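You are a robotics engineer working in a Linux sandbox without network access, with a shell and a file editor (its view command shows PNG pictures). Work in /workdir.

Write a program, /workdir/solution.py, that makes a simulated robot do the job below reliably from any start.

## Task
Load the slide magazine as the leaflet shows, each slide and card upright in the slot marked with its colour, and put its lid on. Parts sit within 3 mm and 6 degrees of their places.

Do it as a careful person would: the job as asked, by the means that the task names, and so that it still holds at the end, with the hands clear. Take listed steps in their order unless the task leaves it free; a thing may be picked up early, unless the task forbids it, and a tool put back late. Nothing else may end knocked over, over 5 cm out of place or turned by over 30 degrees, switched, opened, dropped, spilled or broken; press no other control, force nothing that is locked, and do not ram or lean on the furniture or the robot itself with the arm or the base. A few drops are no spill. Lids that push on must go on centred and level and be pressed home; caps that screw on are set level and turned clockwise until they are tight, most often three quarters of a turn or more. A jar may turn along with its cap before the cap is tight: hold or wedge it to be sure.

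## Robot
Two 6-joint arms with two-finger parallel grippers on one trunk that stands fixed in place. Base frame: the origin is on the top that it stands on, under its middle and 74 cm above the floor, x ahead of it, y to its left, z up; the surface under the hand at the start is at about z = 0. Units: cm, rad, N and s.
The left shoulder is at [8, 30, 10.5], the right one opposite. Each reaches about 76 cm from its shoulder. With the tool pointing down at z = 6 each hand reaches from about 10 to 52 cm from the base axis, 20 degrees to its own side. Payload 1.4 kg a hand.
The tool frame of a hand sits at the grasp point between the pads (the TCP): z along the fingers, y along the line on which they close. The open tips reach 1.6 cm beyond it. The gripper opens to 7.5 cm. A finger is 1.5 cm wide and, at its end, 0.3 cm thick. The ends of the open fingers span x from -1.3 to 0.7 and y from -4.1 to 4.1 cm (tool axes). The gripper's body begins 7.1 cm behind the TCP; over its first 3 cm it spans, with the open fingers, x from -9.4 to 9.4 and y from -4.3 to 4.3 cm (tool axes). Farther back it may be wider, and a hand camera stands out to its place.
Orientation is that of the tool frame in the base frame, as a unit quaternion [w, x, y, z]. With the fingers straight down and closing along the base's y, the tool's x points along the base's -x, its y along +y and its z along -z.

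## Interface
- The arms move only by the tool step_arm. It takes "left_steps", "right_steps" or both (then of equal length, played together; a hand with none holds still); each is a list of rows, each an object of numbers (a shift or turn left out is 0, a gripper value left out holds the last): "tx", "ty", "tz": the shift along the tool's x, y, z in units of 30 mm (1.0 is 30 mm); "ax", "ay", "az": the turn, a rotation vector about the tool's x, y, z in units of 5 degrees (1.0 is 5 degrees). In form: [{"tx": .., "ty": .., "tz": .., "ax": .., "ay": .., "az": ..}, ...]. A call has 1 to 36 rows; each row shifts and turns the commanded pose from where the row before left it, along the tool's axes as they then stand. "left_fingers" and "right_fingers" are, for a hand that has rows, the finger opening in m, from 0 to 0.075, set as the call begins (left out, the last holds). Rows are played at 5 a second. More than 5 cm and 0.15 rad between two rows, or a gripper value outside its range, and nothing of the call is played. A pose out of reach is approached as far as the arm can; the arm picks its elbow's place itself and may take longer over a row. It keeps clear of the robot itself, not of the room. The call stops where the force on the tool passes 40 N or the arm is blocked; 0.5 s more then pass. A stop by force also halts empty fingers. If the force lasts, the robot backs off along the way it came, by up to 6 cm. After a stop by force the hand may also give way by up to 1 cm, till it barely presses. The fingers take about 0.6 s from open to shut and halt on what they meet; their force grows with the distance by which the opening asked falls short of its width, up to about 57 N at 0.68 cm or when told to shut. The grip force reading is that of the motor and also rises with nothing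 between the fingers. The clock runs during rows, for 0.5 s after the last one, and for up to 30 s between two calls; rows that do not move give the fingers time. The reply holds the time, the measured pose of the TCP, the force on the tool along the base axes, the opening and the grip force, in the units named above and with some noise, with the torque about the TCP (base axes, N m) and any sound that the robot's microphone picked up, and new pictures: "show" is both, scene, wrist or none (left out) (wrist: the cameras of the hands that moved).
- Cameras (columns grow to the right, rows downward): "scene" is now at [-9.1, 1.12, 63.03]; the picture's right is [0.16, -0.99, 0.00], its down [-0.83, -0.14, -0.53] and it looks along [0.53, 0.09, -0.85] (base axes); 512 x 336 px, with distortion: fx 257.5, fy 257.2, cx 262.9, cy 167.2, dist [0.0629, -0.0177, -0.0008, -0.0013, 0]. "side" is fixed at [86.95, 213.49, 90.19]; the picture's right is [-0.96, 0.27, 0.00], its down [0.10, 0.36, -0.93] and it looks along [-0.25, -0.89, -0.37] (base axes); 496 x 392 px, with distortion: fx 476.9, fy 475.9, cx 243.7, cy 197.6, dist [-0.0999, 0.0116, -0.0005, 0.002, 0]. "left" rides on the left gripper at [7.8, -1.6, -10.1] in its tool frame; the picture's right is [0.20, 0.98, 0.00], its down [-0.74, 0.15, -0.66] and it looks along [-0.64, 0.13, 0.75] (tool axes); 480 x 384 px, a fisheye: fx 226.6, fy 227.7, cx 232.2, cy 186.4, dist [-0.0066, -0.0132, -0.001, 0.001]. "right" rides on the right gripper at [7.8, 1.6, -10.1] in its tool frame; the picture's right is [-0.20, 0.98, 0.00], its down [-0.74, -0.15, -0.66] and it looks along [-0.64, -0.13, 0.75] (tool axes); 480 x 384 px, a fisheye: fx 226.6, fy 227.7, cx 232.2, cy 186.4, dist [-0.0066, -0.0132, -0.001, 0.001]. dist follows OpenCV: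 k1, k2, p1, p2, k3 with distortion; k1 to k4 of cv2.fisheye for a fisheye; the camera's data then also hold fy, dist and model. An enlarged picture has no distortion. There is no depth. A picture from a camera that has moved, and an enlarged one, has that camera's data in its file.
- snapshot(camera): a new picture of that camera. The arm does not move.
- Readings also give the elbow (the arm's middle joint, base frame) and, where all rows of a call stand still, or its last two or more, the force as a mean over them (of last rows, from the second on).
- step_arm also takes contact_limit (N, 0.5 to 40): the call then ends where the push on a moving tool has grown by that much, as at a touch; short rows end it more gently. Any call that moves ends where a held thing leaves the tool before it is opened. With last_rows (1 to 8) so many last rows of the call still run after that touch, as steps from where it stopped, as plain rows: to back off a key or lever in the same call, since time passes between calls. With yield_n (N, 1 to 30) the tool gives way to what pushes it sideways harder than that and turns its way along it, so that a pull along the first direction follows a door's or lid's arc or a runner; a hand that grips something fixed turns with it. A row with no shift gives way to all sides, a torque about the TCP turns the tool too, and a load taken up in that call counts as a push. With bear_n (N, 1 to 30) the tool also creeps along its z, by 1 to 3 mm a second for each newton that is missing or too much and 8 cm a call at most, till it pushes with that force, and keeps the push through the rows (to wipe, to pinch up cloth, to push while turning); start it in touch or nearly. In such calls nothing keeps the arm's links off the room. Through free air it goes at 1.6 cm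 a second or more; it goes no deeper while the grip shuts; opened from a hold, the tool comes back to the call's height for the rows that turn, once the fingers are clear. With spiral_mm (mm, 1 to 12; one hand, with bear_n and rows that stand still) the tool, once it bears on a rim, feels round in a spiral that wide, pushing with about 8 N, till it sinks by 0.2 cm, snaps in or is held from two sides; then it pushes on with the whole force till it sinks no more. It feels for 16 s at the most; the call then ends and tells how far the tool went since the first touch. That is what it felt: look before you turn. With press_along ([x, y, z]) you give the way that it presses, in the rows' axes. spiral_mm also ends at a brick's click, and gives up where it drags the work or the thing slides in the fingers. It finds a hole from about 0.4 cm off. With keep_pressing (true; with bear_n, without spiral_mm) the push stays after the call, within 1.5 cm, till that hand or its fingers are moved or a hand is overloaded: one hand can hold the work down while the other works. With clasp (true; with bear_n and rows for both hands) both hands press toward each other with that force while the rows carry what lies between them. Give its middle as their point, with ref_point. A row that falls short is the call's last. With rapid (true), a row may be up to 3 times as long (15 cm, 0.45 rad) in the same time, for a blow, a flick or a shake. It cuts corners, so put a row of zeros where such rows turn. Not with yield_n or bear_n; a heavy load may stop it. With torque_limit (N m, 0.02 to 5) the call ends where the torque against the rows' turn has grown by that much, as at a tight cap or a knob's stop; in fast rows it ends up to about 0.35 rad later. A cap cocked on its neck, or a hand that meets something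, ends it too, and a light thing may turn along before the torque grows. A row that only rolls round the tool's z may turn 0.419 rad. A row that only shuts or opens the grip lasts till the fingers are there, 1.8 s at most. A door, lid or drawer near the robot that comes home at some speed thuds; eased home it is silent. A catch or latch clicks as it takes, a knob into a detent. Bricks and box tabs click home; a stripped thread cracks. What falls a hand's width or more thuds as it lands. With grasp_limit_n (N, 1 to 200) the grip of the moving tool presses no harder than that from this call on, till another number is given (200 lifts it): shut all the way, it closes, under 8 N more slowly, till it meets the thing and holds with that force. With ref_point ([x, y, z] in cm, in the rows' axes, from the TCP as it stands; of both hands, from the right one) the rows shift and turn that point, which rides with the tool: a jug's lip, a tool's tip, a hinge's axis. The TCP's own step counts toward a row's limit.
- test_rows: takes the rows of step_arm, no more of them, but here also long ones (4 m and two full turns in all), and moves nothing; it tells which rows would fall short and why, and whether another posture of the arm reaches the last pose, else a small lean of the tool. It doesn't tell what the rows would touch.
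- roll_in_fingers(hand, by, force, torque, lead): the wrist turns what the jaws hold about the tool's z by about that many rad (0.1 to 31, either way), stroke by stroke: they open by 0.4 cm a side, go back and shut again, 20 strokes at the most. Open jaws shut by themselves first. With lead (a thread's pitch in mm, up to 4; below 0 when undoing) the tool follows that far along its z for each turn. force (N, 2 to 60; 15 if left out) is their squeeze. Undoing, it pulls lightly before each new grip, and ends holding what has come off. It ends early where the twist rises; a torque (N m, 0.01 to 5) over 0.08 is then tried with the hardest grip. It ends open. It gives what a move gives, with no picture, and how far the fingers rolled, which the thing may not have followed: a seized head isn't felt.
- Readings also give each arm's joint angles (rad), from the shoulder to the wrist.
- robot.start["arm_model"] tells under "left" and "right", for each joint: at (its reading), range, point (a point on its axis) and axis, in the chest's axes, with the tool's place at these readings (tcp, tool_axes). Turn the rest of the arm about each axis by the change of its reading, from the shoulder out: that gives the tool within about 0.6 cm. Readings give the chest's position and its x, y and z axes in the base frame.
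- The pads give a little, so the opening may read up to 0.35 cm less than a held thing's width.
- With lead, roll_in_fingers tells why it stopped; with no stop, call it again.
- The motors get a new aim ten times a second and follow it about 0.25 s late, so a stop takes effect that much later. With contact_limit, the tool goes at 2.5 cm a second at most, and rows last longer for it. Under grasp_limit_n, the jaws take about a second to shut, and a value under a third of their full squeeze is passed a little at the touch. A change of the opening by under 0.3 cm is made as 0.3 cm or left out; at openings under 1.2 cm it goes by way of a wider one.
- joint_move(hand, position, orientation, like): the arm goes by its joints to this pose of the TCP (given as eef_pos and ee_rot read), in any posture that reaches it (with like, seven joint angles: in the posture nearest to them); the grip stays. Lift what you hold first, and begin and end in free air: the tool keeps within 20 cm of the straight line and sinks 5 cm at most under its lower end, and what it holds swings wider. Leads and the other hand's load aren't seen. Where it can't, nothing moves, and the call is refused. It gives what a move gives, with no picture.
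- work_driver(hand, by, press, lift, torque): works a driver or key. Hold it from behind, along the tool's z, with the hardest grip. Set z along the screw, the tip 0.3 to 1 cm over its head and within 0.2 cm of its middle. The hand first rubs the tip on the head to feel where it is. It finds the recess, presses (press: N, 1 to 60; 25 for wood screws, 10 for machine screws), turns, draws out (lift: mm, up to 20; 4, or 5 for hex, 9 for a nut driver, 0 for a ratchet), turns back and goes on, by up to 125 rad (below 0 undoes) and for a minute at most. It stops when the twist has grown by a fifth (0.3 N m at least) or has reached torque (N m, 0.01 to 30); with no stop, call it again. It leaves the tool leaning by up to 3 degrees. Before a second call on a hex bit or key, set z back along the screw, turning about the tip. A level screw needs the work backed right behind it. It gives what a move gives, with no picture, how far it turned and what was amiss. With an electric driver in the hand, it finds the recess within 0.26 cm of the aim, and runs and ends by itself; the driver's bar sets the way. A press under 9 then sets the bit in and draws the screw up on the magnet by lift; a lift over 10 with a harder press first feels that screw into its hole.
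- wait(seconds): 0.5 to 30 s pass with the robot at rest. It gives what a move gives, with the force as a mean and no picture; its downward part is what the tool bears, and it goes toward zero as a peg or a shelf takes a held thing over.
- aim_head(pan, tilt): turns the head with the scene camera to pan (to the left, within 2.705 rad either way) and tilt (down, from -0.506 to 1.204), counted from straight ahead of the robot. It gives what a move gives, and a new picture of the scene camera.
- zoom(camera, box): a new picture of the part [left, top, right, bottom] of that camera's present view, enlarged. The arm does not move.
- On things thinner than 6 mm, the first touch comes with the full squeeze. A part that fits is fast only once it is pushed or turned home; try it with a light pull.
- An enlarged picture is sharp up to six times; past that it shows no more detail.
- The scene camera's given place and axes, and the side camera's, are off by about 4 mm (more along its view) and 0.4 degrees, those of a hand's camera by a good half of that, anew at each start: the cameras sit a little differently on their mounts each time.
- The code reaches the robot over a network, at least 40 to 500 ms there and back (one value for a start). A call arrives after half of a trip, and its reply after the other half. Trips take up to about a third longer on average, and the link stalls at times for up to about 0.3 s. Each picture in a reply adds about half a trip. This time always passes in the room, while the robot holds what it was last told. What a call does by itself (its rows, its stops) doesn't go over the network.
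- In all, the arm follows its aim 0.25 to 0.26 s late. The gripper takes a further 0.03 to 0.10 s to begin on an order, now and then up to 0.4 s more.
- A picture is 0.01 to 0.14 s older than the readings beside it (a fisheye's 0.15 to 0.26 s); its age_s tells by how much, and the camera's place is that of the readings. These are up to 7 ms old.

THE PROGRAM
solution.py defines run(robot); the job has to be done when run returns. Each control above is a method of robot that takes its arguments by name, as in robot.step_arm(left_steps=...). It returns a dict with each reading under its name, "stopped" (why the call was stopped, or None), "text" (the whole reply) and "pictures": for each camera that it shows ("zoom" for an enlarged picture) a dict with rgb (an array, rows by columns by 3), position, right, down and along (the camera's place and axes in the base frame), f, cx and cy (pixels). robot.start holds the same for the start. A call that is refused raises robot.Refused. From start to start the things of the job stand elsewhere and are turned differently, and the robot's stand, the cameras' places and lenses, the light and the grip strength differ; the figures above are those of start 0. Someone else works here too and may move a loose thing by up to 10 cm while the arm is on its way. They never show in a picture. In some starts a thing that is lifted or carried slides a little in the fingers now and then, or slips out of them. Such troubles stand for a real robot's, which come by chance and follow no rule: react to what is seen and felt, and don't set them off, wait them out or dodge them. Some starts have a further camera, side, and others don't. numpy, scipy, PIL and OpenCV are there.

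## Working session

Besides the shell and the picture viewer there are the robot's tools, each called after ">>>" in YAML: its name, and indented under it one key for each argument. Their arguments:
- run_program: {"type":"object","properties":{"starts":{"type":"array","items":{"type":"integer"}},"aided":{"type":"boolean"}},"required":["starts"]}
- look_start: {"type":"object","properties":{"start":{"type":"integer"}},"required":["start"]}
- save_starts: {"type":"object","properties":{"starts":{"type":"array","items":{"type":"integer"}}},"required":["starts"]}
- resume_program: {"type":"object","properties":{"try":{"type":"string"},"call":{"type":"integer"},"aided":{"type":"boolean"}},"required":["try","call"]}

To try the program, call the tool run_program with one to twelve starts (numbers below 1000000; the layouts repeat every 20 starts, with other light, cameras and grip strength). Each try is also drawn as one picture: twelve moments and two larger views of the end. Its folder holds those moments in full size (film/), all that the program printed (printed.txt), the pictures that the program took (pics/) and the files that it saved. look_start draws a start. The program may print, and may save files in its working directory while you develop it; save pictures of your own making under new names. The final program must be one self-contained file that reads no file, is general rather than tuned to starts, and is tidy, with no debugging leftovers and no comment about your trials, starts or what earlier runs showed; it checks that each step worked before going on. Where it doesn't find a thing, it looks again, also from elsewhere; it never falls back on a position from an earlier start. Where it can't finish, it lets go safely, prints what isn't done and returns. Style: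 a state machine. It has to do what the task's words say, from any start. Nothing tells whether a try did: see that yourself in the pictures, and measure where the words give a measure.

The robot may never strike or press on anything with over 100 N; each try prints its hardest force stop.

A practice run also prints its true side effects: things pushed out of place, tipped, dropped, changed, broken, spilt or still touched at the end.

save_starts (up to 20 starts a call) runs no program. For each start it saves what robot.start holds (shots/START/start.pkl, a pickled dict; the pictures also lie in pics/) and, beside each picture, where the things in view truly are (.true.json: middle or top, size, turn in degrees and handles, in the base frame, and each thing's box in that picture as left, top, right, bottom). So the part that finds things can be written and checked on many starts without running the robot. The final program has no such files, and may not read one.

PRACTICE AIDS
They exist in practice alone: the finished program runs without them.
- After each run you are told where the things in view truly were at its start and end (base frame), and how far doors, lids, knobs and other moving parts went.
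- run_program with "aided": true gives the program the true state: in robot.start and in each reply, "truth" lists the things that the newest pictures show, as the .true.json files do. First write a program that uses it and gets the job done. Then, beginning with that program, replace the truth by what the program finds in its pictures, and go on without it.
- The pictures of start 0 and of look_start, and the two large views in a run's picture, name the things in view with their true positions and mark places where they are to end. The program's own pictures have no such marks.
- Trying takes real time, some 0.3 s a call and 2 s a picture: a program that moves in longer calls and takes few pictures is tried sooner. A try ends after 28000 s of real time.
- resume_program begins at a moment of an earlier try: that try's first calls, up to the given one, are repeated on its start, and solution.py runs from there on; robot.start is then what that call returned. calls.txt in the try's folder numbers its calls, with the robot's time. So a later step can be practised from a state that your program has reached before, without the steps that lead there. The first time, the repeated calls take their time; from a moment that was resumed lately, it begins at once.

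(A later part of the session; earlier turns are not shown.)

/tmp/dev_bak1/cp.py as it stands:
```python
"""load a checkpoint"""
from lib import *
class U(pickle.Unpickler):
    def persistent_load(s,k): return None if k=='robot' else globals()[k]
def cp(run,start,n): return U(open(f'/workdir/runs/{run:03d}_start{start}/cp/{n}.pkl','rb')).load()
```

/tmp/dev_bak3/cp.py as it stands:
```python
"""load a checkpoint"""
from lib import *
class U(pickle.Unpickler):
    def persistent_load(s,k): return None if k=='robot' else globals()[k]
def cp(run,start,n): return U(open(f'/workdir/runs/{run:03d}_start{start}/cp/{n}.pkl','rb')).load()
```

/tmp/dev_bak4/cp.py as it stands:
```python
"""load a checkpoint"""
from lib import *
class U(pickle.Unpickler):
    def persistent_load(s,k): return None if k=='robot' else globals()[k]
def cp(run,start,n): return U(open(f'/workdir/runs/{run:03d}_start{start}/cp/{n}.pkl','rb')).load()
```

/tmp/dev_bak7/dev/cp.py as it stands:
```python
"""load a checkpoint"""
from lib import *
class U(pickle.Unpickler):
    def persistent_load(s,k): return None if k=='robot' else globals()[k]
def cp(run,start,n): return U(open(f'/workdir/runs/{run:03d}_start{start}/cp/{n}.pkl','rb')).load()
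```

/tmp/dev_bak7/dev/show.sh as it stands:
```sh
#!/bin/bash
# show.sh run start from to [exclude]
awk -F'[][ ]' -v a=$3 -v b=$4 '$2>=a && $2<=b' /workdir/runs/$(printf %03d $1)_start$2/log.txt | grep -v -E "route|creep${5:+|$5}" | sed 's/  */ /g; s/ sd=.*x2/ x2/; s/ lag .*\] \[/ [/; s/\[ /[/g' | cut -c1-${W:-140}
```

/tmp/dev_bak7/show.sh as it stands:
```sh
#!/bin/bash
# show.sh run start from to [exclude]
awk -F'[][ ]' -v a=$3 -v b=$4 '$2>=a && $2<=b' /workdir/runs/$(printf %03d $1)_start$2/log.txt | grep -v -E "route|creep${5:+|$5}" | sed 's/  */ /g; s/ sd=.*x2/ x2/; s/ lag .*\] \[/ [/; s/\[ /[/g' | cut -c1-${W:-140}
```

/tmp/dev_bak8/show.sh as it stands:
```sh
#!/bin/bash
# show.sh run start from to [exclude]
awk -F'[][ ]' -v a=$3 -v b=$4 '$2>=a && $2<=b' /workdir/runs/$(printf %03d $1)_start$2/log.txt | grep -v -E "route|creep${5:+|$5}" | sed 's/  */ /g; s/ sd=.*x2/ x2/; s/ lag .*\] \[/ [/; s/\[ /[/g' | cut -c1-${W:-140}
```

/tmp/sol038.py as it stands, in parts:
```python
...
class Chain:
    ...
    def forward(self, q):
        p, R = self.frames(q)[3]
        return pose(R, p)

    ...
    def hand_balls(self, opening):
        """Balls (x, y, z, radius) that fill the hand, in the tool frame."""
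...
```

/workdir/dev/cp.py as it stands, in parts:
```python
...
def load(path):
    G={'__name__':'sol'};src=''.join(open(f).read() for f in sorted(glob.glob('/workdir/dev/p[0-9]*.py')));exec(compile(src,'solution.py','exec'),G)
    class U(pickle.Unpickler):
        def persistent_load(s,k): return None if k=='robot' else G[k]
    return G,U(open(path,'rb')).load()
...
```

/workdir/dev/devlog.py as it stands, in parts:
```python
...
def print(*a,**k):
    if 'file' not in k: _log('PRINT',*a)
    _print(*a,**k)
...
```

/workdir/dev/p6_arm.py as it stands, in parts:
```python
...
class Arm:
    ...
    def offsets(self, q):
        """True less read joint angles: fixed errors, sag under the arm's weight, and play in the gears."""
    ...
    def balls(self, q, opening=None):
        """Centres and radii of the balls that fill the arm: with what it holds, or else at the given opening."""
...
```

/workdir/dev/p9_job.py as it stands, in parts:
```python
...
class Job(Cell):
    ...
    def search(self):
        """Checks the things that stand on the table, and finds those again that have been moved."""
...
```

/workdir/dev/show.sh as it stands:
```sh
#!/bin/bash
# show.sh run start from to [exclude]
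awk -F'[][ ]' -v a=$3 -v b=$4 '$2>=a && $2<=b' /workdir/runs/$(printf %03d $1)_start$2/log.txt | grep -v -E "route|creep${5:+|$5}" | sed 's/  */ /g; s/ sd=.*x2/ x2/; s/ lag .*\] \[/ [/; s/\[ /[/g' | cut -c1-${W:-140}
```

```bash
cd /workdir/dev; W=190 ./show.sh 44 6800 44 58; echo; W=190 ./show.sh 44 6904 44 54
```

```text
[46 101s] SEARCH left brown op=1.01 off=[0. 0. 0. 0. 0. 0.]
[47 101s] #18 magazine s=0.87 c=0.97 n=184 d=[0.57 -1.15 0.03 -0.02 0.16 0.2 ] x2=6
[47 101s] #19 W magazine s=0.87 c=0.97 n=184 d=[0.57 -1.15 0.03 0.03 0.17 0.18] x2=2
[48 101s] #20 rack s=0.75 c=0.91 n=315 d=[-0.01 0. -0.01 -0.02 -0.12 0.03] x2=0
[48 101s] #21 W rack s=0.75 c=0.91 n=315 d=[-0.02 0.01 -0.01 -0.01 -0.1 0.03] x2=0
[49 101s] #22 rack s=0.78 c=0.77 n=496 d=[0.32 -0.12 -0.01 -0.04 -0.12 -0.24] x2=3
[49 101s] #23 W rack s=0.78 c=0.77 n=495 d=[0.35 -0.12 0.01 -0.04 -0.13 -0.25] x2=1
[50 101s] #24 lid s=0.72 c=0.97 n=133 d=[1.2 0.54 0.05 0.07 -0.08 -0.41] x2=2
[50 101s] #25 W lid s=0.72 c=0.97 n=133 d=[1.2 0.54 0.05 0.07 -0.08 -0.41] x2=1
[50 101s] CHOOSE left brown op=1.01 off=[0. 0. 0. 0. 0. 0.]
[50 101s] INSPECT left brown op=1.01 off=[0. 0. 0. 0. 0. 0.]
[52 118s] #26 magazine s=0.85 c=0.95 n=153 d=[-0.03 0.04 0.06 0.03 -0.04 0.13] x2=1
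[52 118s] #27 W magazine s=0.85 c=0.95 n=153 d=[-0.03 0.03 0.05 -0.02 -0.09 0.16] x2=1
[53 118s] #28 brown s=0.28 c=0.35 n=23 d=[-0.03 -0.01 0.02 0.16 -0.17 0.02] x2=0
[53 118s] #29 W brown s=0.64 c=0.51 n=13 d=[0.11 0.52 -2.49 -1.26 1.86 0.05] x2=24
[55 123s] #30 magazine s=0.86 c=0.88 n=160 d=[0.03 0. 0.04 0.09 0.2 -0.33] x2=1
[55 123s] #31 W magazine s=0.86 c=0.88 n=160 d=[0.03 0.01 0.04 0.12 0.23 -0.35] x2=1
[56 123s] #32 brown s=0.30 c=0.37 n=23 d=[0.01 0.03 0. -0.56 0.05 0.05] x2=0
[56 123s] #33 W brown s=0.51 c=0.48 n=16 d=[0.11 0.08 -1.49 -0.21 -0.41 -0.01] x2=7
[56 123s] CHOOSE left brown op=1.01 off=[0.09 0.09 -1.5 -0.12 -0.37 0. ] DONE
[56 123s] RESULT brown OK 1 ([51.5, 17.8, 0.2], -73.0, 90)
[56 123s] APPROACH left grey op=1.01 grip=[0.85 0. 3.13 171.67 0. -54.13] cost=0.75 q=[0.09 0.71 1.11 0.81 1.9 0.51]
[58 129s] #34 rack s=0.77 c=0.64 n=239 d=[-0.08 -0.09 -0.04 0.29 -0.21 -0.27] x2=3
[58 129s] #35 W rack s=0.77 c=0.64 n=239 d=[-0.09 -0.09 -0.05 0.3 -0.2 -0.28] x2=2
[58 129s] #36 grey s=0.77 c=0.60 n=30 d=[-0.01 -0.03 0.01 0.33 0.04 -0.15] x2=0

[44 103s] #17 rack s=0.68 c=0.85 n=500 d=[0.02 0. -0.02 0.24 0.31 -0. ] x2=3
[44 103s] #18 W rack s=0.68 c=0.85 n=500 d=[-0.05 0. 0. 0.23 0.19 -0. ] x2=2
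[45 103s] #19 rack s=0.65 c=0.87 n=293 d=[0.03 0.05 -0.03 -0.13 0.09 -0.35] x2=2
[45 103s] #20 W rack s=0.65 c=0.87 n=293 d=[0.03 0.05 -0.03 -0.1 0.08 -0.38] x2=0
[46 103s] #21 lid s=0.72 c=0.98 n=138 d=[-0.19 0.01 -0.02 -0.05 -0.07 0.07] x2=0
[46 103s] #22 W lid s=0.72 c=0.98 n=138 d=[-0.19 0.01 -0.02 -0.06 -0.07 0.08] x2=0
[46 103s] CHOOSE right brown op=0.9 off=[0. 0. 0. 0. 0. 0.]
[46 103s] INSPECT right brown op=0.9 off=[0. 0. 0. 0. 0. 0.]
[48 122s] #23 magazine s=0.78 c=0.92 n=172 d=[-0.01 -0.07 -0.01 -0.11 -0.1 -0.04] x2=1
[48 122s] #24 W magazine s=0.78 c=0.92 n=172 d=[-0.01 -0.07 -0. -0.09 -0.12 -0.04] x2=0
[49 122s] #25 brown s=0.14 c=0.26 n=22 d=[0.01 0. 0. 0.11 0.01 -0.03] x2=0
[49 122s] #26 W brown s=0.48 c=0.57 n=17 d=[-0.02 0.72 -2.04 -1.55 1.52 -0.17] x2=24
[51 127s] #27 magazine s=0.78 c=0.93 n=183 d=[-0.01 -0.11 0.02 -0.12 -0.16 0.01] x2=1
[51 127s] #28 W magazine s=0.78 c=0.93 n=183 d=[-0.01 -0.11 0.03 -0.1 -0.17 0.02] x2=1
[52 127s] #29 brown s=0.22 c=0.41 n=22 d=[0.02 -0.15 -0.01 2.95 0.02 0.24] x2=8
[52 127s] #30 W brown s=0.68 c=0.58 n=14 d=[-0.29 0.3 -2.04 -0.74 -2.35 -0.03] x2=17
[52 127s] CHOOSE right brown op=0.9 off=[-0.26 0.32 -2.06 -0.41 -2.47 -0.06] DONE
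[52 127s] RESULT brown OK 1 ([32.2, -24.5, 4.0], 19.0, 90)
[52 127s] APPROACH right grey op=0.9 grip=[0.47 0. 3.15 177.27 0. -31.26] cost=0.57 q=[1.11 0.29 1.66 1.11 1.23 -1.37]
[54 138s] #31 rack s=0.63 c=0.68 n=240 d=[-0.05 0.25 0.17 0.13 0.62 -0.16] x2=4
[54 138s] #32 W rack s=0.63 c=0.68 n=240 d=[-0.05 0.25 0.18 0.13 0.62 -0.16] x2=4
[54 138s] #33 grey s=0.82 c=0.60 n=28 d=[-0.01 0. 0.01 0.08 0.02 0.09] x2=0
```

```bash
cd /workdir/dev; grep -E 'DROP|RESULT|FOUND|PRINT|SCAN' ../runs/044_start7011/log.txt | sed 's/  */ /g' | cut -c1-170 | tail -42
```

```text
[1172 3212s] SCAN [40. 20.] 10 sure 0.32 [ 38.67 17.89 5.01 17.87 -33.32 44.1 ]
[1172 3212s] FOUND red [38.7 17.9 5. ] up [-0.38 -0.47 0.8 ] n [-0.73 0.68 0.06] None snap [0. 0.] truth ([38.6, 18.0, 5.1], -136.0, 37)
[1198 3299s] RESULT red OK 1 ([38.5, 18.3, 4.1], 51.0, 0)
[1208 3334s] DROP white [-0.5 -0.1 6.6] [37.3 19.2 10.6]
[1208 3334s] PRINT Trouble: practice drop
[1225 3366s] PRINT Trouble: the white slide stands beside its seat
[1231 3374s] PRINT Trouble: the white slide can't be brought to its place
[1246 3419s] SCAN [39. 18.] 10 sure 0.18 [ 36.66 19.73 4.44 64.79 -12.71 -99.29]
[1259 3481s] SCAN [37. 20.] 7 sure 0.12 [ 36.69 19.72 4.45 66.11 -13.14 -99.56]
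[1259 3481s] FOUND white [36.7 19.7 4.4] up [-0.77 -0.34 0.54] n [ 0.64 -0.47 0.61] None snap [0. 0.] truth ([36.6, 19.9, 4.6], 86.0, 59)
[1284 3558s] RESULT white OK 3 ([37.8, 18.8, 4.1], -129.0, 0)
[1294 3596s] DROP blue [0.9 0.2 8.1] [36.8 18.4 12.2]
[1294 3596s] PRINT Trouble: practice drop
[1315 3636s] PRINT Trouble: the blue slide stands beside its seat
[1321 3645s] PRINT Trouble: the blue slide can't be brought to its place
[1336 3699s] SCAN [38. 19.] 10 sure 0.38 [36.78 19.37 4.79 10.91 42.22 43.34]
[1336 3699s] FOUND blue [36.8 19.4 4.8] up [0.67 0.1 0.74] n [-0.56 0.72 0.41] None snap [0. 0.] truth ([36.7, 19.5, 4.8], 55.0, 44)
[1381 3818s] RESULT blue OK 3 ([37.2, 19.2, 4.1], 51.0, 0)
[1393 3856s] DROP yellow [ 0.2 -1.6 6.5] [35.2 20.5 10.6]
[1393 3856s] PRINT Trouble: practice drop
[1403 3877s] PRINT Trouble: the yellow slide stands beside its seat
[1409 3886s] PRINT Trouble: the yellow slide can't be brought to its place
[1424 3938s] SCAN [37. 19.] 10 sure 0.51 [ 31.22 27.48 0.07 63.78 -77.44 -77.7 ]
[1437 4007s] SCAN [31. 27.] 7 sure 0.63 [ 31.23 27.43 0.03 64.35 -77.16 -77.75]
[1437 4007s] FOUND yellow [31.2 27.4 0.1] up [-0.98 0.19 0. ] n [-0. -0. 1.] None snap [0.12 0.01] truth ([31.2, 27.6, 0.2], 78.0, 90)
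[1439 4043s] PRINT Trouble: the yellow slide isn't where it was
[1456 4091s] SCAN [31. 27.] 10 sure 0.65 [ 34.77 33.74 0.1 64.16 -77.21 -76.31]
[1456 4091s] FOUND yellow [34.8 33.7 0.2] up [-0.98 0.18 -0. ] n [-0. 0. 1.] None snap [0.05 0.01] truth ([34.8, 33.9, 0.2], 79.0, 90)
[1501 4219s] RESULT yellow OK 5 ([36.6, 19.7, 4.1], -129.0, 0)
[1515 4261s] DROP card [ 0.4 -1.1 7.1] [34.6 20.3 11.2]
[1515 4261s] PRINT Trouble: practice drop
[1534 4298s] PRINT Trouble: the card isn't in its seat
[1551 4352s] SCAN [36. 20.] 11 sure 0.22 [25.8 23.11 0.13 91.65 -0.27 4.35]
[1562 4410s] SCAN [26. 23.] 7 sure 0.18 [25.82 23.13 0.15 89.32 1.4 1.29]
[1562 4410s] FOUND card [25.8 23.1 0.2] up [ 0.05 -1. -0. ] n [-0. -0. 1.] None snap [0.02 0.06] truth ([25.8, 22.9, 0.2], 2.0, 90)
[1667 4647s] RESULT card OK 3 ([36.0, 20.2, 4.6], -129.0, 1)
[1745 4806s] PRINT Trouble: the lid doesn't go in
[1820 4964s] PRINT Trouble: the lid doesn't go in
[1923 5186s] PRINT Trouble: the lid doesn't go in
[2010 5371s] PRINT Trouble: the lid doesn't go in
[2031 5420s] RESULT lid FAILED ([35.6, 50.3, 3.6], 124.0, 0)
[2033 5426s] PRINT The magazine is loaded and its lid is on.
```

```bash
cd /workdir/dev; for s in 6800 6904 7011 7115; do echo == $s; grep -E 'RESULT' ../runs/044_start$s/log.txt | sed 's/  */ /g' | cut -c1-100; done
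```

```text
== 6800
[56 123s] RESULT brown OK 1 ([51.5, 17.8, 0.2], -73.0, 90)
[275 815s] RESULT grey OK 7 ([40.0, 15.0, 4.1], -134.0, 0)
[275 815s] RESULT pink FAILED ([51.6, 24.9, 4.5], -151.0, 0)
[362 1018s] RESULT green OK 2 ([38.9, 16.2, 4.1], 45.0, 0)
[421 1140s] RESULT purple OK 2 ([34.3, 13.1, 1.8], -46.0, 133)
[522 1411s] RESULT orange OK 2 ([37.7, 17.2, 4.1], -134.0, 0)
[704 2177s] RESULT card OK 1 ([37.2, 17.8, 4.6], -135.0, 0)
[727 2224s] RESULT black OK 1 ([36.3, 18.7, 4.9], -112.0, 48)
[810 2472s] RESULT teal OK 2 ([43.8, 39.8, 2.5], 159.0, 90)
[886 2681s] RESULT red OK 1 ([35.4, 19.5, 4.1], 46.0, 0)
[1000 2983s] RESULT white OK 4 ([34.9, 20.1, 4.1], 46.0, 0)
[1105 3267s] RESULT blue OK 4 ([34.3, 20.6, 4.1], -134.0, 0)
[1232 3609s] RESULT yellow OK 4 ([45.6, 34.5, 2.5], 51.0, 0)
[1439 4506s] RESULT card FAILED ([38.4, 16.1, 5.3], 61.0, 57)
== 6904
[52 127s] RESULT brown OK 1 ([32.2, -24.5, 4.0], 19.0, 90)
[120 380s] RESULT grey OK 1 ([51.1, -37.6, 2.5], 140.0, 0)
[184 610s] RESULT pink OK 1 ([48.6, -36.5, 0.4], -138.0, 90)
[304 937s] RESULT green OK 4 ([32.4, -23.8, 4.1], -37.0, 0)
[431 1352s] RESULT purple OK 5 ([32.0, -24.4, 4.1], -37.0, 0)
[643 2091s] RESULT orange FAILED ([29.1, -28.6, 2.9], 53.0, 63)
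== 7011
[118 333s] RESULT brown OK 3 ([43.8, 13.8, 4.1], 50.0, 0)
[323 895s] RESULT grey OK 5 ([43.2, 14.3, 4.1], 50.0, 0)
[441 1193s] RESULT pink OK 1 ([42.7, 14.8, 4.1], -130.0, 0)
[536 1508s] RESULT green OK 3 ([42.2, 15.3, 4.1], -129.0, 0)
[631 1778s] RESULT purple OK 4 ([41.6, 15.8, 4.1], -129.0, 0)
[713 2011s] RESULT orange OK 2 ([41.0, 16.4, 4.1], 51.0, 0)
[737 2083s] RESULT card OK 1 ([40.4, 17.0, 5.1], 82.0, 59)
[956 2645s] RESULT black OK 5 ([39.7, 17.3, 4.1], -128.0, 0)
[1143 3127s] RESULT teal OK 5 ([39.1, 17.7, 4.1], 51.0, 0)
[1198 3299s] RESULT red OK 1 ([38.5, 18.3, 4.1], 51.0, 0)
[1284 3558s] RESULT white OK 3 ([37.8, 18.8, 4.1], -129.0, 0)
[1381 3818s] RESULT blue OK 3 ([37.2, 19.2, 4.1], 51.0, 0)
[1501 4219s] RESULT yellow OK 5 ([36.6, 19.7, 4.1], -129.0, 0)
[1667 4647s] RESULT card OK 3 ([36.0, 20.2, 4.6], -129.0, 1)
[2031 5420s] RESULT lid FAILED ([35.6, 50.3, 3.6], 124.0, 0)
== 7115
[131 325s] RESULT brown OK 3 ([43.4, 11.8, 4.1], 38.0, 0)
[223 591s] RESULT grey OK 2 ([42.8, 12.3, 4.1], 39.0, 0)
```

```bash
cd /workdir/dev; cat > insp.py <<'E'
import re,sys,glob,numpy as np
rows=[]
for f in sorted(sum([glob.glob(f'/workdir/runs/{r}_start*/log.txt') for r in sys.argv[1:]],[])):
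    L=open(f).read().split('\n');state=None;last=[]
    for l in L:
        m=re.match(r'\[(\d+) \d+s\] ([A-Z_]+) ',l)
        if m and m.group(2) not in('PRINT','RESULT','SOUND'):
            if state=='INSPECT' and last:
                rows.append((f.split('/')[3],int(m.group(1)),'DONE' in l,last[-2:],len(last)//2,l))
            state=m.group(2);last=[]
        m=re.search(r'#\d+ (.) (\w+) +s=([\d.]+) c=(-?[\d.]+) n=(\d+) d=\[(.*?)\]',l)
        if m and state=='INSPECT' and m.group(2)!='magazine': last.append((m.group(2),float(m.group(3)),float(m.group(4)),int(m.group(5)),np.array(m.group(6).split(),float)))
import collections
by=collections.defaultdict(list)
for r,n,done,last,v,l in rows:
    if done:
        off=np.array(re.search(r'off=\[(.*?)\]',l).group(1).split(),float)
        by[last[0][0]].append((max(last[0][1],last[1][1]),last[0][1],last[0][2],last[0][3],v,*off,r,n))
for k,v in by.items():
    a=np.array([x[:11] for x in v],float)
    print(k.ljust(7),len(v),'s',np.percentile(a[:,1],[0,5,50]).round(2),'c',np.percentile(a[:,2],[0,5,50]).round(2),'n',np.percentile(a[:,3],[0,50]),'views',a[:,4].max(),'z',np.percentile(a[:,7],[0,2,98,100]).round(2),'rx',np.abs(a[:,8]).max(),'ry',np.abs(a[:,9]).max())
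    for x in v:
        if x[1]<0.55 or abs(x[7])>.3 or abs(x[9])>3: print('     ',x[11],x[12],np.round(x[:11],2))
E
python3 insp.py 038 043 044 | cut -c1-170
```

```text
brown   28 s [0.22 0.41 0.76] c [0.37 0.51 0.77] n [15.  22.5] views 2.0 z [-2.06 -1.76  0.03  0.05] rx 0.84 ry 2.47
      044_start6800 56 [ 0.51  0.3   0.37 23.    2.    0.09  0.09 -1.5  -0.12 -0.37  0.  ]
      044_start6904 52 [ 0.68  0.22  0.41 22.    2.   -0.26  0.32 -2.06 -0.41 -2.47 -0.06]
grey    28 s [0.59 0.65 0.74] c [0.46 0.63 0.76] n [12. 19.] views 1.0 z [-0.1  -0.1   0.06  0.11] rx 0.93 ry 0.76
pink    26 s [0.7  0.71 0.8 ] c [0.51 0.63 0.75] n [12.  19.5] views 1.0 z [-0.12 -0.12  0.01  0.01] rx 0.88 ry 0.8
green   27 s [0.62 0.63 0.71] c [0.51 0.53 0.63] n [16. 20.] views 1.0 z [-0.12 -0.11  0.01  0.01] rx 0.98 ry 0.93
purple  27 s [0.64 0.66 0.73] c [0.26 0.57 0.63] n [17. 20.] views 1.0 z [-0.08 -0.08  0.01  0.01] rx 0.88 ry 1.09
orange  26 s [0.69 0.73 0.8 ] c [0.55 0.6  0.78] n [13.  18.5] views 1.0 z [-0.1  -0.08  0.01  0.01] rx 0.74 ry 1.07
card    50 s [0.32 0.6  0.7 ] c [0.41 0.61 0.69] n [24. 31.] views 1.0 z [-2.03 -0.16  0.01  0.01] rx 1.18 ry 4.54
      044_start7011 737 [ 0.51  0.32  0.41 28.    1.   -0.19  0.19 -2.03 -0.24 -4.54 -0.06]
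black   26 s [0.38 0.49 0.72] c [0.25 0.44 0.72] n [ 7. 17.] views 1.0 z [-0.09 -0.09  0.14  0.25] rx 1.3 ry 3.29
      038_start4312 230 [ 0.77  0.38  0.25 17.    1.   -0.1   0.33 -0.08 -0.44  1.04 -0.08]
      044_start6800 727 [ 0.54  0.45  0.4  17.    1.   -0.06  0.34  0.25 -0.42  3.29  0.02]
teal    26 s [0.61 0.64 0.74] c [0.3  0.59 0.7 ] n [16. 20.] views 1.0 z [-0.14 -0.13  0.01  0.01] rx 0.78 ry 1.04
red     25 s [0.62 0.64 0.75] c [0.44 0.52 0.72] n [13. 18.] views 1.0 z [-0.12 -0.12  0.    0.  ] rx 0.95 ry 1.0
white   25 s [0.77 0.81 0.86] c [0.63 0.64 0.68] n [13. 20.] views 1.0 z [-0.09 -0.05  0.01  0.01] rx 0.79 ry 0.36
blue    25 s [0.59 0.59 0.68] c [0.54 0.57 0.66] n [16. 20.] views 1.0 z [-0.11 -0.11  0.01  0.01] rx 0.77 ry 0.81
yellow  25 s [0.71 0.74 0.82] c [0.56 0.68 0.77] n [14. 20.] views 1.0 z [-0.11 -0.1   0.01  0.01] rx 0.57 ry 0.93
lid     23 s [0.55 0.6  0.73] c [0.72 0.73 0.87] n [78. 88.] views 2.0 z [-0.33 -0.33 -0.02 -0.02] rx 1.01 ry 0.57
      038_start4414 424 [ 5.6e-01  5.5e-01  8.7e-01  9.5e+01  1.0e+00 -3.0e-02 -0.0e+00 -3.3e-01
 -1.0e-01  5.0e-01  2.5e-01]
      038_start4906 485 [ 6.0e-01  6.0e-01  8.6e-01  8.7e+01  1.0e+00  0.0e+00  4.0e-02 -3.2e-01
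  1.3e-01 -5.7e-01  2.0e-02]
      043_start6306 495 [ 6.1e-01  6.1e-01  8.6e-01  8.7e+01  1.0e+00  2.0e-02  3.0e-02 -3.1e-01
  1.4e-01 -4.3e-01  9.0e-02]
```

```bash
cd /workdir/dev; W=260 ./show.sh 44 7115 236 283 '#' | head -50; sed -n '274,281p' ../runs/044_start7115/calls.txt | cut -c1-400; tail -8 ../runs/044_start7115/wrench.txt | cut -c1-200
```

```text
[237 627s] DROP pink [-2.1 -5.4 8. ] [39. 19.2 12.1]
[237 627s] PRINT Trouble: practice drop
[237 627s] RECOVER left pink op=0.06 off=[-1.61 -5.58 7.95 5.04 12.24 -0.19]
[240 633s] SEARCH left pink op=0.92
[244 633s] RETRIEVE left pink op=0.92
[254 673s] SCAN [39. 19.] 10 sure 0.42 [29.05 15.37 0.07 84.73 -38.25 -37.92]
[266 740s] SCAN [29. 15.] 7 sure 0.44 [29.08 15.38 0.06 84.55 -37.93 -38.11]
[266 740s] FOUND pink [29.1 15.4 0.2] up [-0.75 -0.66 -0. ] n [-0. -0. 1.] None snap [0.09 0.01] truth ([30.1, 14.6, 0.2], 131.0, 90)
[266 740s] CHOOSE left pink op=7.5
[267 776s] APPROACH right pink op=0.82 grip=[-0. 1.71 0.6 87.26 -87.26 55.59] cost=5.65 q=[1.13 0.72 1.27 0.74 1.73 0.37]
[271 786s] GRASP right pink op=6.58
[272 788s] nudge [0.19 -0.02 0.11 0.22 -0.35 -0.18] -> [0.04 -0.01 0.08 0.27 0.06 0.57] [-1 -1 1 0 -12 -10] [0.1, -0.1, 0.6]
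[273 789s] dip 0.48 [28.38 15.08 1.93] -> [28.39 15.11 1.87] [1 1 0 -2 2 0] [1.2, -0.8, 1.6]
[276 795s] CHOOSE right pink op=4.9
[276 795s] OFFER right pink op=4.9 taker=[0.49 -0. 3.09 -0. -165. -0. ] w=0.3 up=True at=[33.79 -9.45 13.21 32.08 -25.84 -154.68] cost=1.95 q=[0.15 0.15 1.89 1.02 0.79 1.21] [1.26 0.42 1.45 0.88 2.18 -1.58]
[279 812s] PRINT Trouble: the left arm is held up
[279 812s] RECOVER right pink op=4.9 off=[0.02 -0.37 -0.08 0.3 -0.42 0.64]
[279 812s] REFUSED joint_move it found no way there; nothing moved
[279 812s] PRINT Trouble: it found no way there; nothing moved
[279 812s] RECOVER right pink op=4.9 off=[0.02 -0.37 -0.08 0.3 -0.42 0.64]
[279 812s] REFUSED joint_move it found no way there; nothing moved
[279 812s] PRINT Trouble: it found no way there; nothing moved
[279 812s] RECOVER right pink op=4.9 off=[0.02 -0.37 -0.08 0.3 -0.42 0.64]
[279 812s] REFUSED joint_move it found no way there; nothing moved
[279 812s] PRINT Trouble: it found no way there; nothing moved
[279 812s] RECOVER right pink op=4.9 off=[0.02 -0.37 -0.08 0.3 -0.42 0.64]
[279 812s] REFUSED joint_move it found no way there; nothing moved
[279 812s] PRINT Trouble: it found no way there; nothing moved
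[279 812s] RECOVER right pink op=4.9 off=[0.02 -0.37 -0.08 0.3 -0.42 0.64]
[279 812s] REFUSED joint_move it found no way there; nothing moved
[279 812s] PRINT Trouble: it found no way there; nothing moved
[279 812s] RECOVER right pink op=4.9 off=[0.02 -0.37 -0.08 0.3 -0.42 0.64]
[279 812s] REFUSED joint_move it found no way there; nothing moved
[279 812s] PRINT Trouble: it found no way there; nothing moved
[279 812s] RECOVER right pink op=4.9 off=[0.02 -0.37 -0.08 0.3 -0.42 0.64]
[279 812s] REFUSED joint_move it found no way there; nothing moved
[279 812s] PRINT Trouble: it found no way there; nothing moved
[279 812s] RECOVER right pink op=4.9 off=[0.02 -0.37 -0.08 0.3 -0.42 0.64]
[279 812s] REFUSED joint_move it found no way there; nothing moved
[279 812s] PRINT Trouble: it found no way there; nothing moved
[279 812s] RECOVER right pink op=4.9 off=[0.02 -0.37 -0.08 0.3 -0.42 0.64]
[279 812s] REFUSED joint_move it found no way there; nothing moved
[279 812s] PRINT Trouble: it found no way there; nothing moved
[279 812s] RECOVER right pink op=4.9 off=[0.02 -0.37 -0.08 0.3 -0.42 0.64]
[279 812s] REFUSED joint_move it found no way there; nothing moved
[279 812s] PRINT Trouble: it found no way there; nothing moved
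[279 812s] RECOVER right pink op=4.9 off=[0.02 -0.37 -0.08 0.3 -0.42 0.64]
[279 812s] REFUSED joint_move it found no way there; nothing moved
[279 812s] PRINT Trouble: it found no way there; nothing moved
[279 812s] RECOVER right pink op=4.9 off=[0.02 -0.37 -0.08 0.3 -0.42 0.64]
274 792.1 s step_arm
275 794.8 s step_arm
276 795.0 s zoom
277 802.7 s step_arm
278 802.8 s zoom
279 812.0 s step_arm
268 0 1 1.1065 0.6988 1.1591 0.8124 1.7197 0.4429 1.1031 0.6738 1.1874 0.8156 1.712 0.433 -1.97 -4.87 -1.2 -1.4 -5.0 -0.3 -0.05 0.06 0.01 1.0 1.0 -1.0 -1.0 1.0 1.0
270 0 1 1.1173 0.7094 1.3122 0.6764 1.699 0.4218 1.1123 0.6907 1.3009 0.69 1.7099 0.4329 0.15 -0.05 1.71 -0.1 1.3 2.9 -0.09 0.03 -0.09 1.0 1.0 1.0 -1.0 -0.6112 0.1998
272 0 1 1.115 0.6987 1.3062 0.6819 1.6877 0.4122 1.1118 0.6901 1.3009 0.6903 1.7001 0.4239 -0.14 -0.69 0.58 0.1 -0.1 0.6 -0.05 0.04 -0.04 1.0 1.0 1.0 -1.0 -1.0 -1.0
273 0 1 1.114 0.7159 1.3062 0.6819 1.6945 0.4188 1.1124 0.6914 1.3013 0.6881 1.7019 0.4241 0.01 -0.28 1.44 1.2 -0.8 1.6 -0.07 -0.01 -0.01 1.0 1.0 1.0 -1.0 -1.0 -1.0
274 0 1 1.114 0.7159 1.3062 0.6819 1.6945 0.4188 1.112 0.6934 1.3024 0.6892 1.7 0.424 -0.81 -2.11 1.83 -1.4 -3.0 2.3 -0.05 -0.05 -0.04 1.0 1.0 1.0 -1.0 -1.0 -1.0
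275 0 1 1.114 0.696 0.9764 1.024 1.6945 0.4189 1.1094 0.688 0.9905 1.0126 1.6982 0.4209 -1.65 -4.56 -1.98 -1.7 -4.4 -2.0 0.05 -0.06 -0.04 1.0 1.0 -1.0 1.0 -1.0 -1.0
277 0 1 0.1226 0.1208 1.9032 1.0053 0.7527 1.2772 0.1352 0.1409 1.8864 0.9907 0.7771 1.2741 3.3 0.24 0.2 3.0 0.9 1.0 -0.1 -0.06 0.01 -1.0 -1.0 1.0 1.0 -1.0 1.0
279 1 1 1.3324 0.668 0.7899 1.3022 2.1769 -1.4741 1.3604 0.5299 0.9492 1.2297 2.1207 -1.4191 nan nan nan -0.6 3.0 -2.2 -0.08 0.09 -0.03 -1.0 1.0 -1.0 1.0 1.0 -1.0
```

```bash
cd /workdir/dev; cat cp.py; cat p2_kin.py; ls ../runs/044_start7115/cp | tail -5; grep -l "held up" ../runs/*/log.txt | head -20; grep -h "held up" ../runs/*/log.txt | wc -l; grep -c "REFUSED" ../runs/*/log.txt | grep -v ':0'
```

```text
"""load a checkpoint with the current code"""
import sys,os,pickle,numpy as np,glob
def load(path):
    G={'__name__':'sol'};src=''.join(open(f).read() for f in sorted(glob.glob('/workdir/dev/p[0-9]*.py')));exec(compile(src,'solution.py','exec'),G)
    class U(pickle.Unpickler):
        def persistent_load(s,k): return None if k=='robot' else G[k]
    return G,U(open(path,'rb')).load()
np.set_printoptions(suppress=True,linewidth=170,precision=2)

# ---------------------------------------------------------------- the arms' geometry

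JOINTS = [0, 1, 3, 4, 5, 6]
TIP = 1.6


def about(axis, angle):
    """A stack of rotations about one coordinate axis."""
    R = np.zeros(np.shape(angle) + (3, 3))
    i, j = (axis + 1) % 3, (axis + 2) % 3
    R[..., axis, axis] = 1
    R[..., i, i] = R[..., j, j] = np.cos(angle)
    R[..., j, i] = np.sin(angle)
    R[..., i, j] = -R[..., j, i]
    return R


class Chain:
    """Closed-form kinematics of one arm, and the balls that stand for its bulk."""

    def __init__(self, start, hand):
        model = start["arm_model"][hand]
        chest = np.array(start["chest position"], float)
        q, points = np.array(model["at"])[JOINTS], np.array(model["point"])[JOINTS] + chest
        self.limits = np.array(model["range"])[JOINTS]
        self.side = float(np.sign(model["axis"][0][2]))
        self.foot = np.array([points[0, 0], points[0, 1], 0.0])
        shoulder, elbow, wrist, bend = (points[1:5] - self.foot) @ about(2, self.side * q[0])
        self.shoulder = shoulder * [1, 0, 1]
        self.upper, self.fore = np.linalg.norm(elbow - shoulder), np.linalg.norm(wrist - elbow)
        self.kink = np.arctan2(*(wrist - elbow)[::2]) - q[1] - q[2]
        self.neck = (bend - wrist) @ about(1, q[1:4].sum())[:, 2]
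        self.tool = np.zeros(3)
        T = self.forward(q)
        self.tool = (np.array(model["tcp"]) + chest - T[:3, 3]) @ T[:3, :3]
        camera = Picture(start["pictures"][hand]).T
        self.camera = inv(self.forward(q)) @ camera

    def frames(self, q):
        """Positions and axes of the upper arm, forearm, wrist and tool."""
        q = np.asarray(q, float)
        swing = about(2, self.side * q[..., 0])
        p1, R1 = self.foot + swing @ self.shoulder, swing @ about(1, q[..., 1])
        p2, R2 = p1 + self.upper * R1[..., 2], R1 @ about(1, q[..., 2] + self.kink)
        p3, R3 = p2 + self.fore * R2[..., 2], R2 @ about(1, q[..., 3] - self.kink)
        R4 = R3 @ about(0, self.side * (q[..., 4] - np.pi / 2)) @ about(2, self.side * q[..., 5])
        return (p1, R1), (p2, R2), (p3, R3), (p3 + self.neck * R3[..., 2] + R4 @ self.tool, R4)

    def forward(self, q):
        p, R = self.frames(q)[3]
        return pose(R, p)

    def jacobian(self, q):
        """Shift and turn of the TCP along the base axes, for each joint."""
        (p1, R1), (p2, _), (p3, R3), (p, R) = self.frames(q)
        bend = p3 + self.neck * R3[:, 2]
        axes = np.array([self.side * UP, R1[:, 1], R1[:, 1], R1[:, 1], self.side * R3[:, 0], self.side * R[:, 2]])
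        return np.vstack([np.cross(axes, p - np.array([self.foot, p1, p2, p3, bend, bend])).T, axes.T])

    def inverse(self, T):
        """Joint angles for these poses, and the room (rad) to the nearest limit; below 0 is out of reach."""
        R = T[..., :3, :3]
        bend = T[..., :3, 3] - R @ self.tool - self.foot
        yaw = np.arctan2(bend[..., 1], bend[..., 0])
        local = about(2, -yaw) @ R
        pitch = np.arctan2(local[..., 0, 2], local[..., 2, 2]) % (2 * np.pi)
        lean = -np.arcsin(np.clip(local[..., 1, 2], -1, 1))
        rest = about(0, -lean) @ about(1, -pitch) @ local
        out = np.hypot(bend[..., 0], bend[..., 1]) - self.neck * np.sin(pitch) - self.shoulder[0]
        up = bend[..., 2] - self.neck * np.cos(pitch) - self.shoulder[2]
        cos = (out ** 2 + up ** 2 - self.upper ** 2 - self.fore ** 2) / (2 * self.upper * self.fore)
        fold = np.arccos(np.clip(cos, -1, 1))
        lift = np.arctan2(out, up) - np.arctan2(self.fore * np.sin(fold), self.upper + self.fore * np.cos(fold))
        q = np.stack([self.side * yaw, lift, fold - self.kink, pitch - lift - fold + self.kink,
                      np.pi / 2 + self.side * lean, self.side * np.arctan2(rest[..., 1, 0], rest[..., 0, 0])], -1)
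        return q, np.where(cos > 1, -0.3 - (cos - 1), self.room(q))

    def room(self, q):
        room = np.minimum(q - self.limits[:, 0], self.limits[:, 1] - q).min(-1)
        out = (self.shoulder[0] + self.upper * np.sin(q[..., 1]) + self.fore * np.sin(q[..., 1] + q[..., 2] + self.kink)
               + self.neck * np.sin(q[..., 1:4].sum(-1)))
        return np.minimum(np.minimum(room, q[..., 2] + self.kink - 0.3), (out - 6) / 25)

    def hand_balls(self, opening):
        """Balls (x, y, z, radius) that fill the hand, in the tool frame."""
        balls = [(-4.45, 0, z, 3.1) for z in (-16.5, -14, -11.5)]
        balls += [(x, y, -8.7, 1.8) for x in (-7.6, -4.3, -0.8) for y in (-2.8, 0, 2.8)]
        lens = self.camera[:3, 3]
        balls += [(*lens, 2.2), (*(lens + [-3.5, 0, -0.8]), 1.0), (*(lens + [-6, 0, -1.3]), 1.0)]
        for z, back, radius in ((1.2, -0.3, 0.4), (0.3, -0.9, 0.45), (-0.8, -1.6, 0.55), (-2.2, -2.6, 0.75),
                                (-4.0, -4.2, 1.0), (-6.2, -8.2, 1.15)):
            for x in np.linspace(back, 0.1, 2 + int(-back / 2)):
                balls += [(x, s * (opening / 2 + radius - 0.2), z, radius) for s in (-1, 1)]
        return np.array(balls)

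    def balls(self, q, hand):
        """Centres and radii of the whole arm's balls; those of the links come first."""
        links = ([(0, 0, z, 4.2) for z in (4, 9, 14, 19)] + [(0, 0, self.upper, 5.0)],
                 [(-4.5, 0, 4, 4.8), (-3.5, 0, 9, 4.0), (-2.3, 0, 14.5, 3.8), (-1, 0, 20, 3.8)],
                 [(0, 0, 0, 4.6), (-3.5, 0, 4, 3.4), (-3.5, 0, self.neck, 3.6), (0, 0, self.neck, 3.6)], hand)
        centres = [p[..., None, :] + np.asarray(b)[:, :3] @ np.swapaxes(R, -1, -2)
                   for (p, R), b in zip(self.frames(q), links)]
        return np.concatenate(centres, -2), np.concatenate([np.asarray(b)[:, 3] for b in links])
276.pkl
28.pkl
46.pkl
75.pkl
85.pkl
../runs/033_start104/log.txt
../runs/033_start113/log.txt
../runs/033_start117/log.txt
../runs/036_start11/log.txt
../runs/040_start5213/log.txt
../runs/044_start7115/log.txt
36
../runs/024_start1002/log.txt:21
../runs/033_start117/log.txt:16
../runs/044_start7115/log.txt:20
```

```bash
cd /workdir/dev; export OMP_NUM_THREADS=1; cat > /tmp/a.py <<'E'
from cp import *
G,j=load('/workdir/runs/044_start7115/cp/276.pkl')
L,R=j.arms
R.read=np.array([0.1352,0.1409,1.8864,0.9907,0.7771,1.2741])
for name,q in (('aim',[1.3324,0.668,0.7899,1.3022,2.1769,-1.4741]),('read',[1.3604,0.5299,0.9492,1.2297,2.1207,-1.4191])):
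    q=np.array(q)
    a,ra=L.chain.balls(q,L.chain.hand_balls(2.4));b,rb=R.chain.balls(R.read,R.chain.hand_balls(4.9))
    g=np.linalg.norm(a[:,None]-b[None],axis=-1)-ra[:,None]-rb
    o=np.argsort(g.ravel())[:6]
    print(name,L.chain.forward(q)[:3,3],R.chain.forward(R.read)[:3,3]);
    for i,k in zip(*np.unravel_index(o,g.shape)): print('  ',i,k,round(g[i,k],2),ra[i],rb[k],a[i],b[k])
    print('offs',L.offsets(q),R.offsets(R.read))
E
PYTHONPATH=. python3 /tmp/a.py; for f in 033_start117 040_start5213 036_start11 024_start1002; do echo $f; grep -B3 -A3 -m1 "held up" ../runs/$f/log.txt | grep -v '#' | cut -c1-200;  grep -m2 -B2 REFUSED ../runs/$f/log.txt | cut -c1-200; done
```

```text
033_start117
[867 1870s] ALIGN left card op=4.97 off=[ 1.08  0.91  6.5  -1.51 -0.75  0.7 ]
[868 1872s] PRINT Trouble: the left arm is held up
[868 1872s] RECOVER left card op=4.97 off=[ 0.81  0.92  6.71 -1.49 -0.71  0.4 ]
[869 1873s]     route 0.1s len 3.14/3.11 floor [-6.8  8.8] -6.8 things 0.0
[870 1880s] SEARCH left card op=4.97 off=[48.01 27.41 38.69 17.21  7.63 46.24]
[2904 5776s] PRINT Trouble: the right arm is held up
[2904 5776s] RECOVER right yellow op=4.9 off=[-0.46  0.04  3.75  0.56 -0.82 -1.57]
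[2904 5776s] REFUSED joint_move it found no way there; nothing moved
[2904 5776s] PRINT Trouble: it found no way there; nothing moved
[2904 5776s] RECOVER right yellow op=4.9 off=[-0.46  0.04  3.75  0.56 -0.82 -1.57]
[2904 5776s] REFUSED joint_move it found no way there; nothing moved
040_start5213
[76 162s] CHOOSE right grey op=1.01 off=[ 0.    0.01 -0.   -0.31 -0.07  0.06] DONE
[76 162s] APPROACH right pink op=1.01 grip=[  0.6    0.     3.16 175.73   0.   -38.96] cost=0.83 q=[ 1.03  0.54  1.33  0.83  1.5  -0.15]
[76 162s]     route 0.2s len 3.14/2.32 floor [1.7 1.6] 1.3 things 1.3
[77 172s] PRINT Trouble: the right arm is held up
[77 172s] RECOVER right pink op=2.39
[78 173s]     route 0.0s len 1.39/1.39 floor [ 1.9 11.1] 1.9 things 2.9
[79 178s] SEARCH right pink op=2.39
036_start11
[378 1580s]     route 0.0s len 1.88/1.88 floor [11.1  4.8] 4.8 things 4.8
[380 1586s]     creep [ 0.14 -0.06  0.  ]
[380 1586s]     route 0.0s len 1.15/1.15 floor [4.7 2.4] 2.3 things 2.3
[381 1589s] PRINT Trouble: the right arm is held up
[381 1589s] RECOVER left lid op=7.49
[383 1590s]     route 0.0s len 1.56/1.56 floor [ 3.7 11.1] 3.7 things 3.7
[384 1596s] SEARCH left lid op=7.49
024_start1002
[307 685s]   #242 W magazine s=0.06 c=0.03 n=172 d=[-1.89  1.3   0.01 -0.01  0.    1.1 ] sd=[1.21 1.21 0.09] x2=4
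[322 716s]     route 0.0s len 1.65/1.65 floor [6.6 7.4] 6.6 things 6.6
[322 716s] REFUSED step_arm row 1 steps farther than a row can; nothing moved
--
[338 746s]     route 0.0s len 1.70/1.70 floor [9.3 7.4] 7.4 things 7.4
[343 753s]     route 0.0s len 2.23/2.23 floor [9.3 7.4] 7.4 things 7.4
[347 757s] REFUSED zoom the op, or a key or number that it needsTraceback (most recent call last):
  File "/tmp/a.py", line 2, in <module>
    G,j=load('/workdir/runs/044_start7115/cp/276.pkl')
        ~~~~^^^^^^^^^^^^^^^^^^^^^^^^^^^^^^^^^^^^^^^^^^
  File "/workdir/dev/cp.py", line 4, in load
    G={'__name__':'sol'};src=''.join(open(f).read() for f in sorted(glob.glob('/workdir/dev/p[0-9]*.py')));exec(compile(src,'solution.py','exec'),G)
                                                                                                           ~~~~^^^^^^^^^^^^^^^^^^^^^^^^^^^^^^^^^^^^^
  File "solution.py", line 9, in <module>
ModuleNotFoundError: No module named 'cv2'
```

```bash
cd /workdir/dev; ls ../runs/044_start7115/pics | tail -5; python3 - <<'E'
from PIL import Image
import glob
fs=sorted(glob.glob('/workdir/runs/044_start7115/film/*'))
print(fs[-4:])
E
```

```text
309_zoom.png
314_zoom.json
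314_zoom.png
316_zoom.json
316_zoom.png
['/workdir/runs/044_start7115/film/08_353s.png', '/workdir/runs/044_start7115/film/09_503s.png', '/workdir/runs/044_start7115/film/10_633s.png', '/workdir/runs/044_start7115/film/11_815s.png']
```

```bash
cd /workdir/dev; echo "PP=$PYTHONPATH"; export OMP_NUM_THREADS=1; cp /tmp/a.py a_tmp.py; python3 a_tmp.py; rm a_tmp.py
```

```text
aim [ 30.17 -14.07  22.55] [ 34.77 -11.13  15.12]
   53 25 1.76 1.0 2.2 [ 28.32 -15.08  26.5 ] [ 32.69 -13.06  27.7 ]
   45 25 1.8 0.75 2.2 [ 29.38 -15.16  25.02] [ 32.69 -13.06  27.7 ]
   29 22 2.06 0.4 1.8 [ 31.11 -15.61  22.08] [ 32.75 -18.79  19.75]
   31 22 2.22 0.4 1.8 [ 31.4  -15.42  22.28] [ 32.75 -18.79  19.75]
   39 25 2.31 0.55 2.2 [ 30.19 -15.22  23.87] [ 32.69 -13.06  27.7 ]
   29 64 2.33 0.4 1.15 [ 31.11 -15.61  22.08] [ 31.77 -16.63  18.4 ]
offs [ 0.   -0.01  0.02  0.04  0.04 -0.02] [ 0.02  0.01 -0.    0.03  0.02 -0.06]
read [ 27.88 -13.05  23.69] [ 34.77 -11.13  15.12]
   39 25 2.74 0.55 2.2 [ 27.96 -14.07  25.11] [ 32.69 -13.06  27.7 ]
   45 25 2.78 0.75 2.2 [ 27.2  -13.9   26.29] [ 32.69 -13.06  27.7 ]
   35 25 2.88 0.45 2.2 [ 28.58 -14.26  24.21] [ 32.69 -13.06  27.7 ]
   31 25 3.11 0.4 2.2 [ 29.09 -14.43  23.49] [ 32.69 -13.06  27.7 ]
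   53 25 3.29 1.0 2.2 [ 26.23 -13.67  27.8 ] [ 32.69 -13.06  27.7 ]
   29 25 3.47 0.4 2.2 [ 28.79 -14.64  23.32] [ 32.69 -13.06  27.7 ]
offs [ 0.   -0.01  0.02  0.04  0.04 -0.02] [ 0.02  0.01 -0.    0.03  0.02 -0.06]
```

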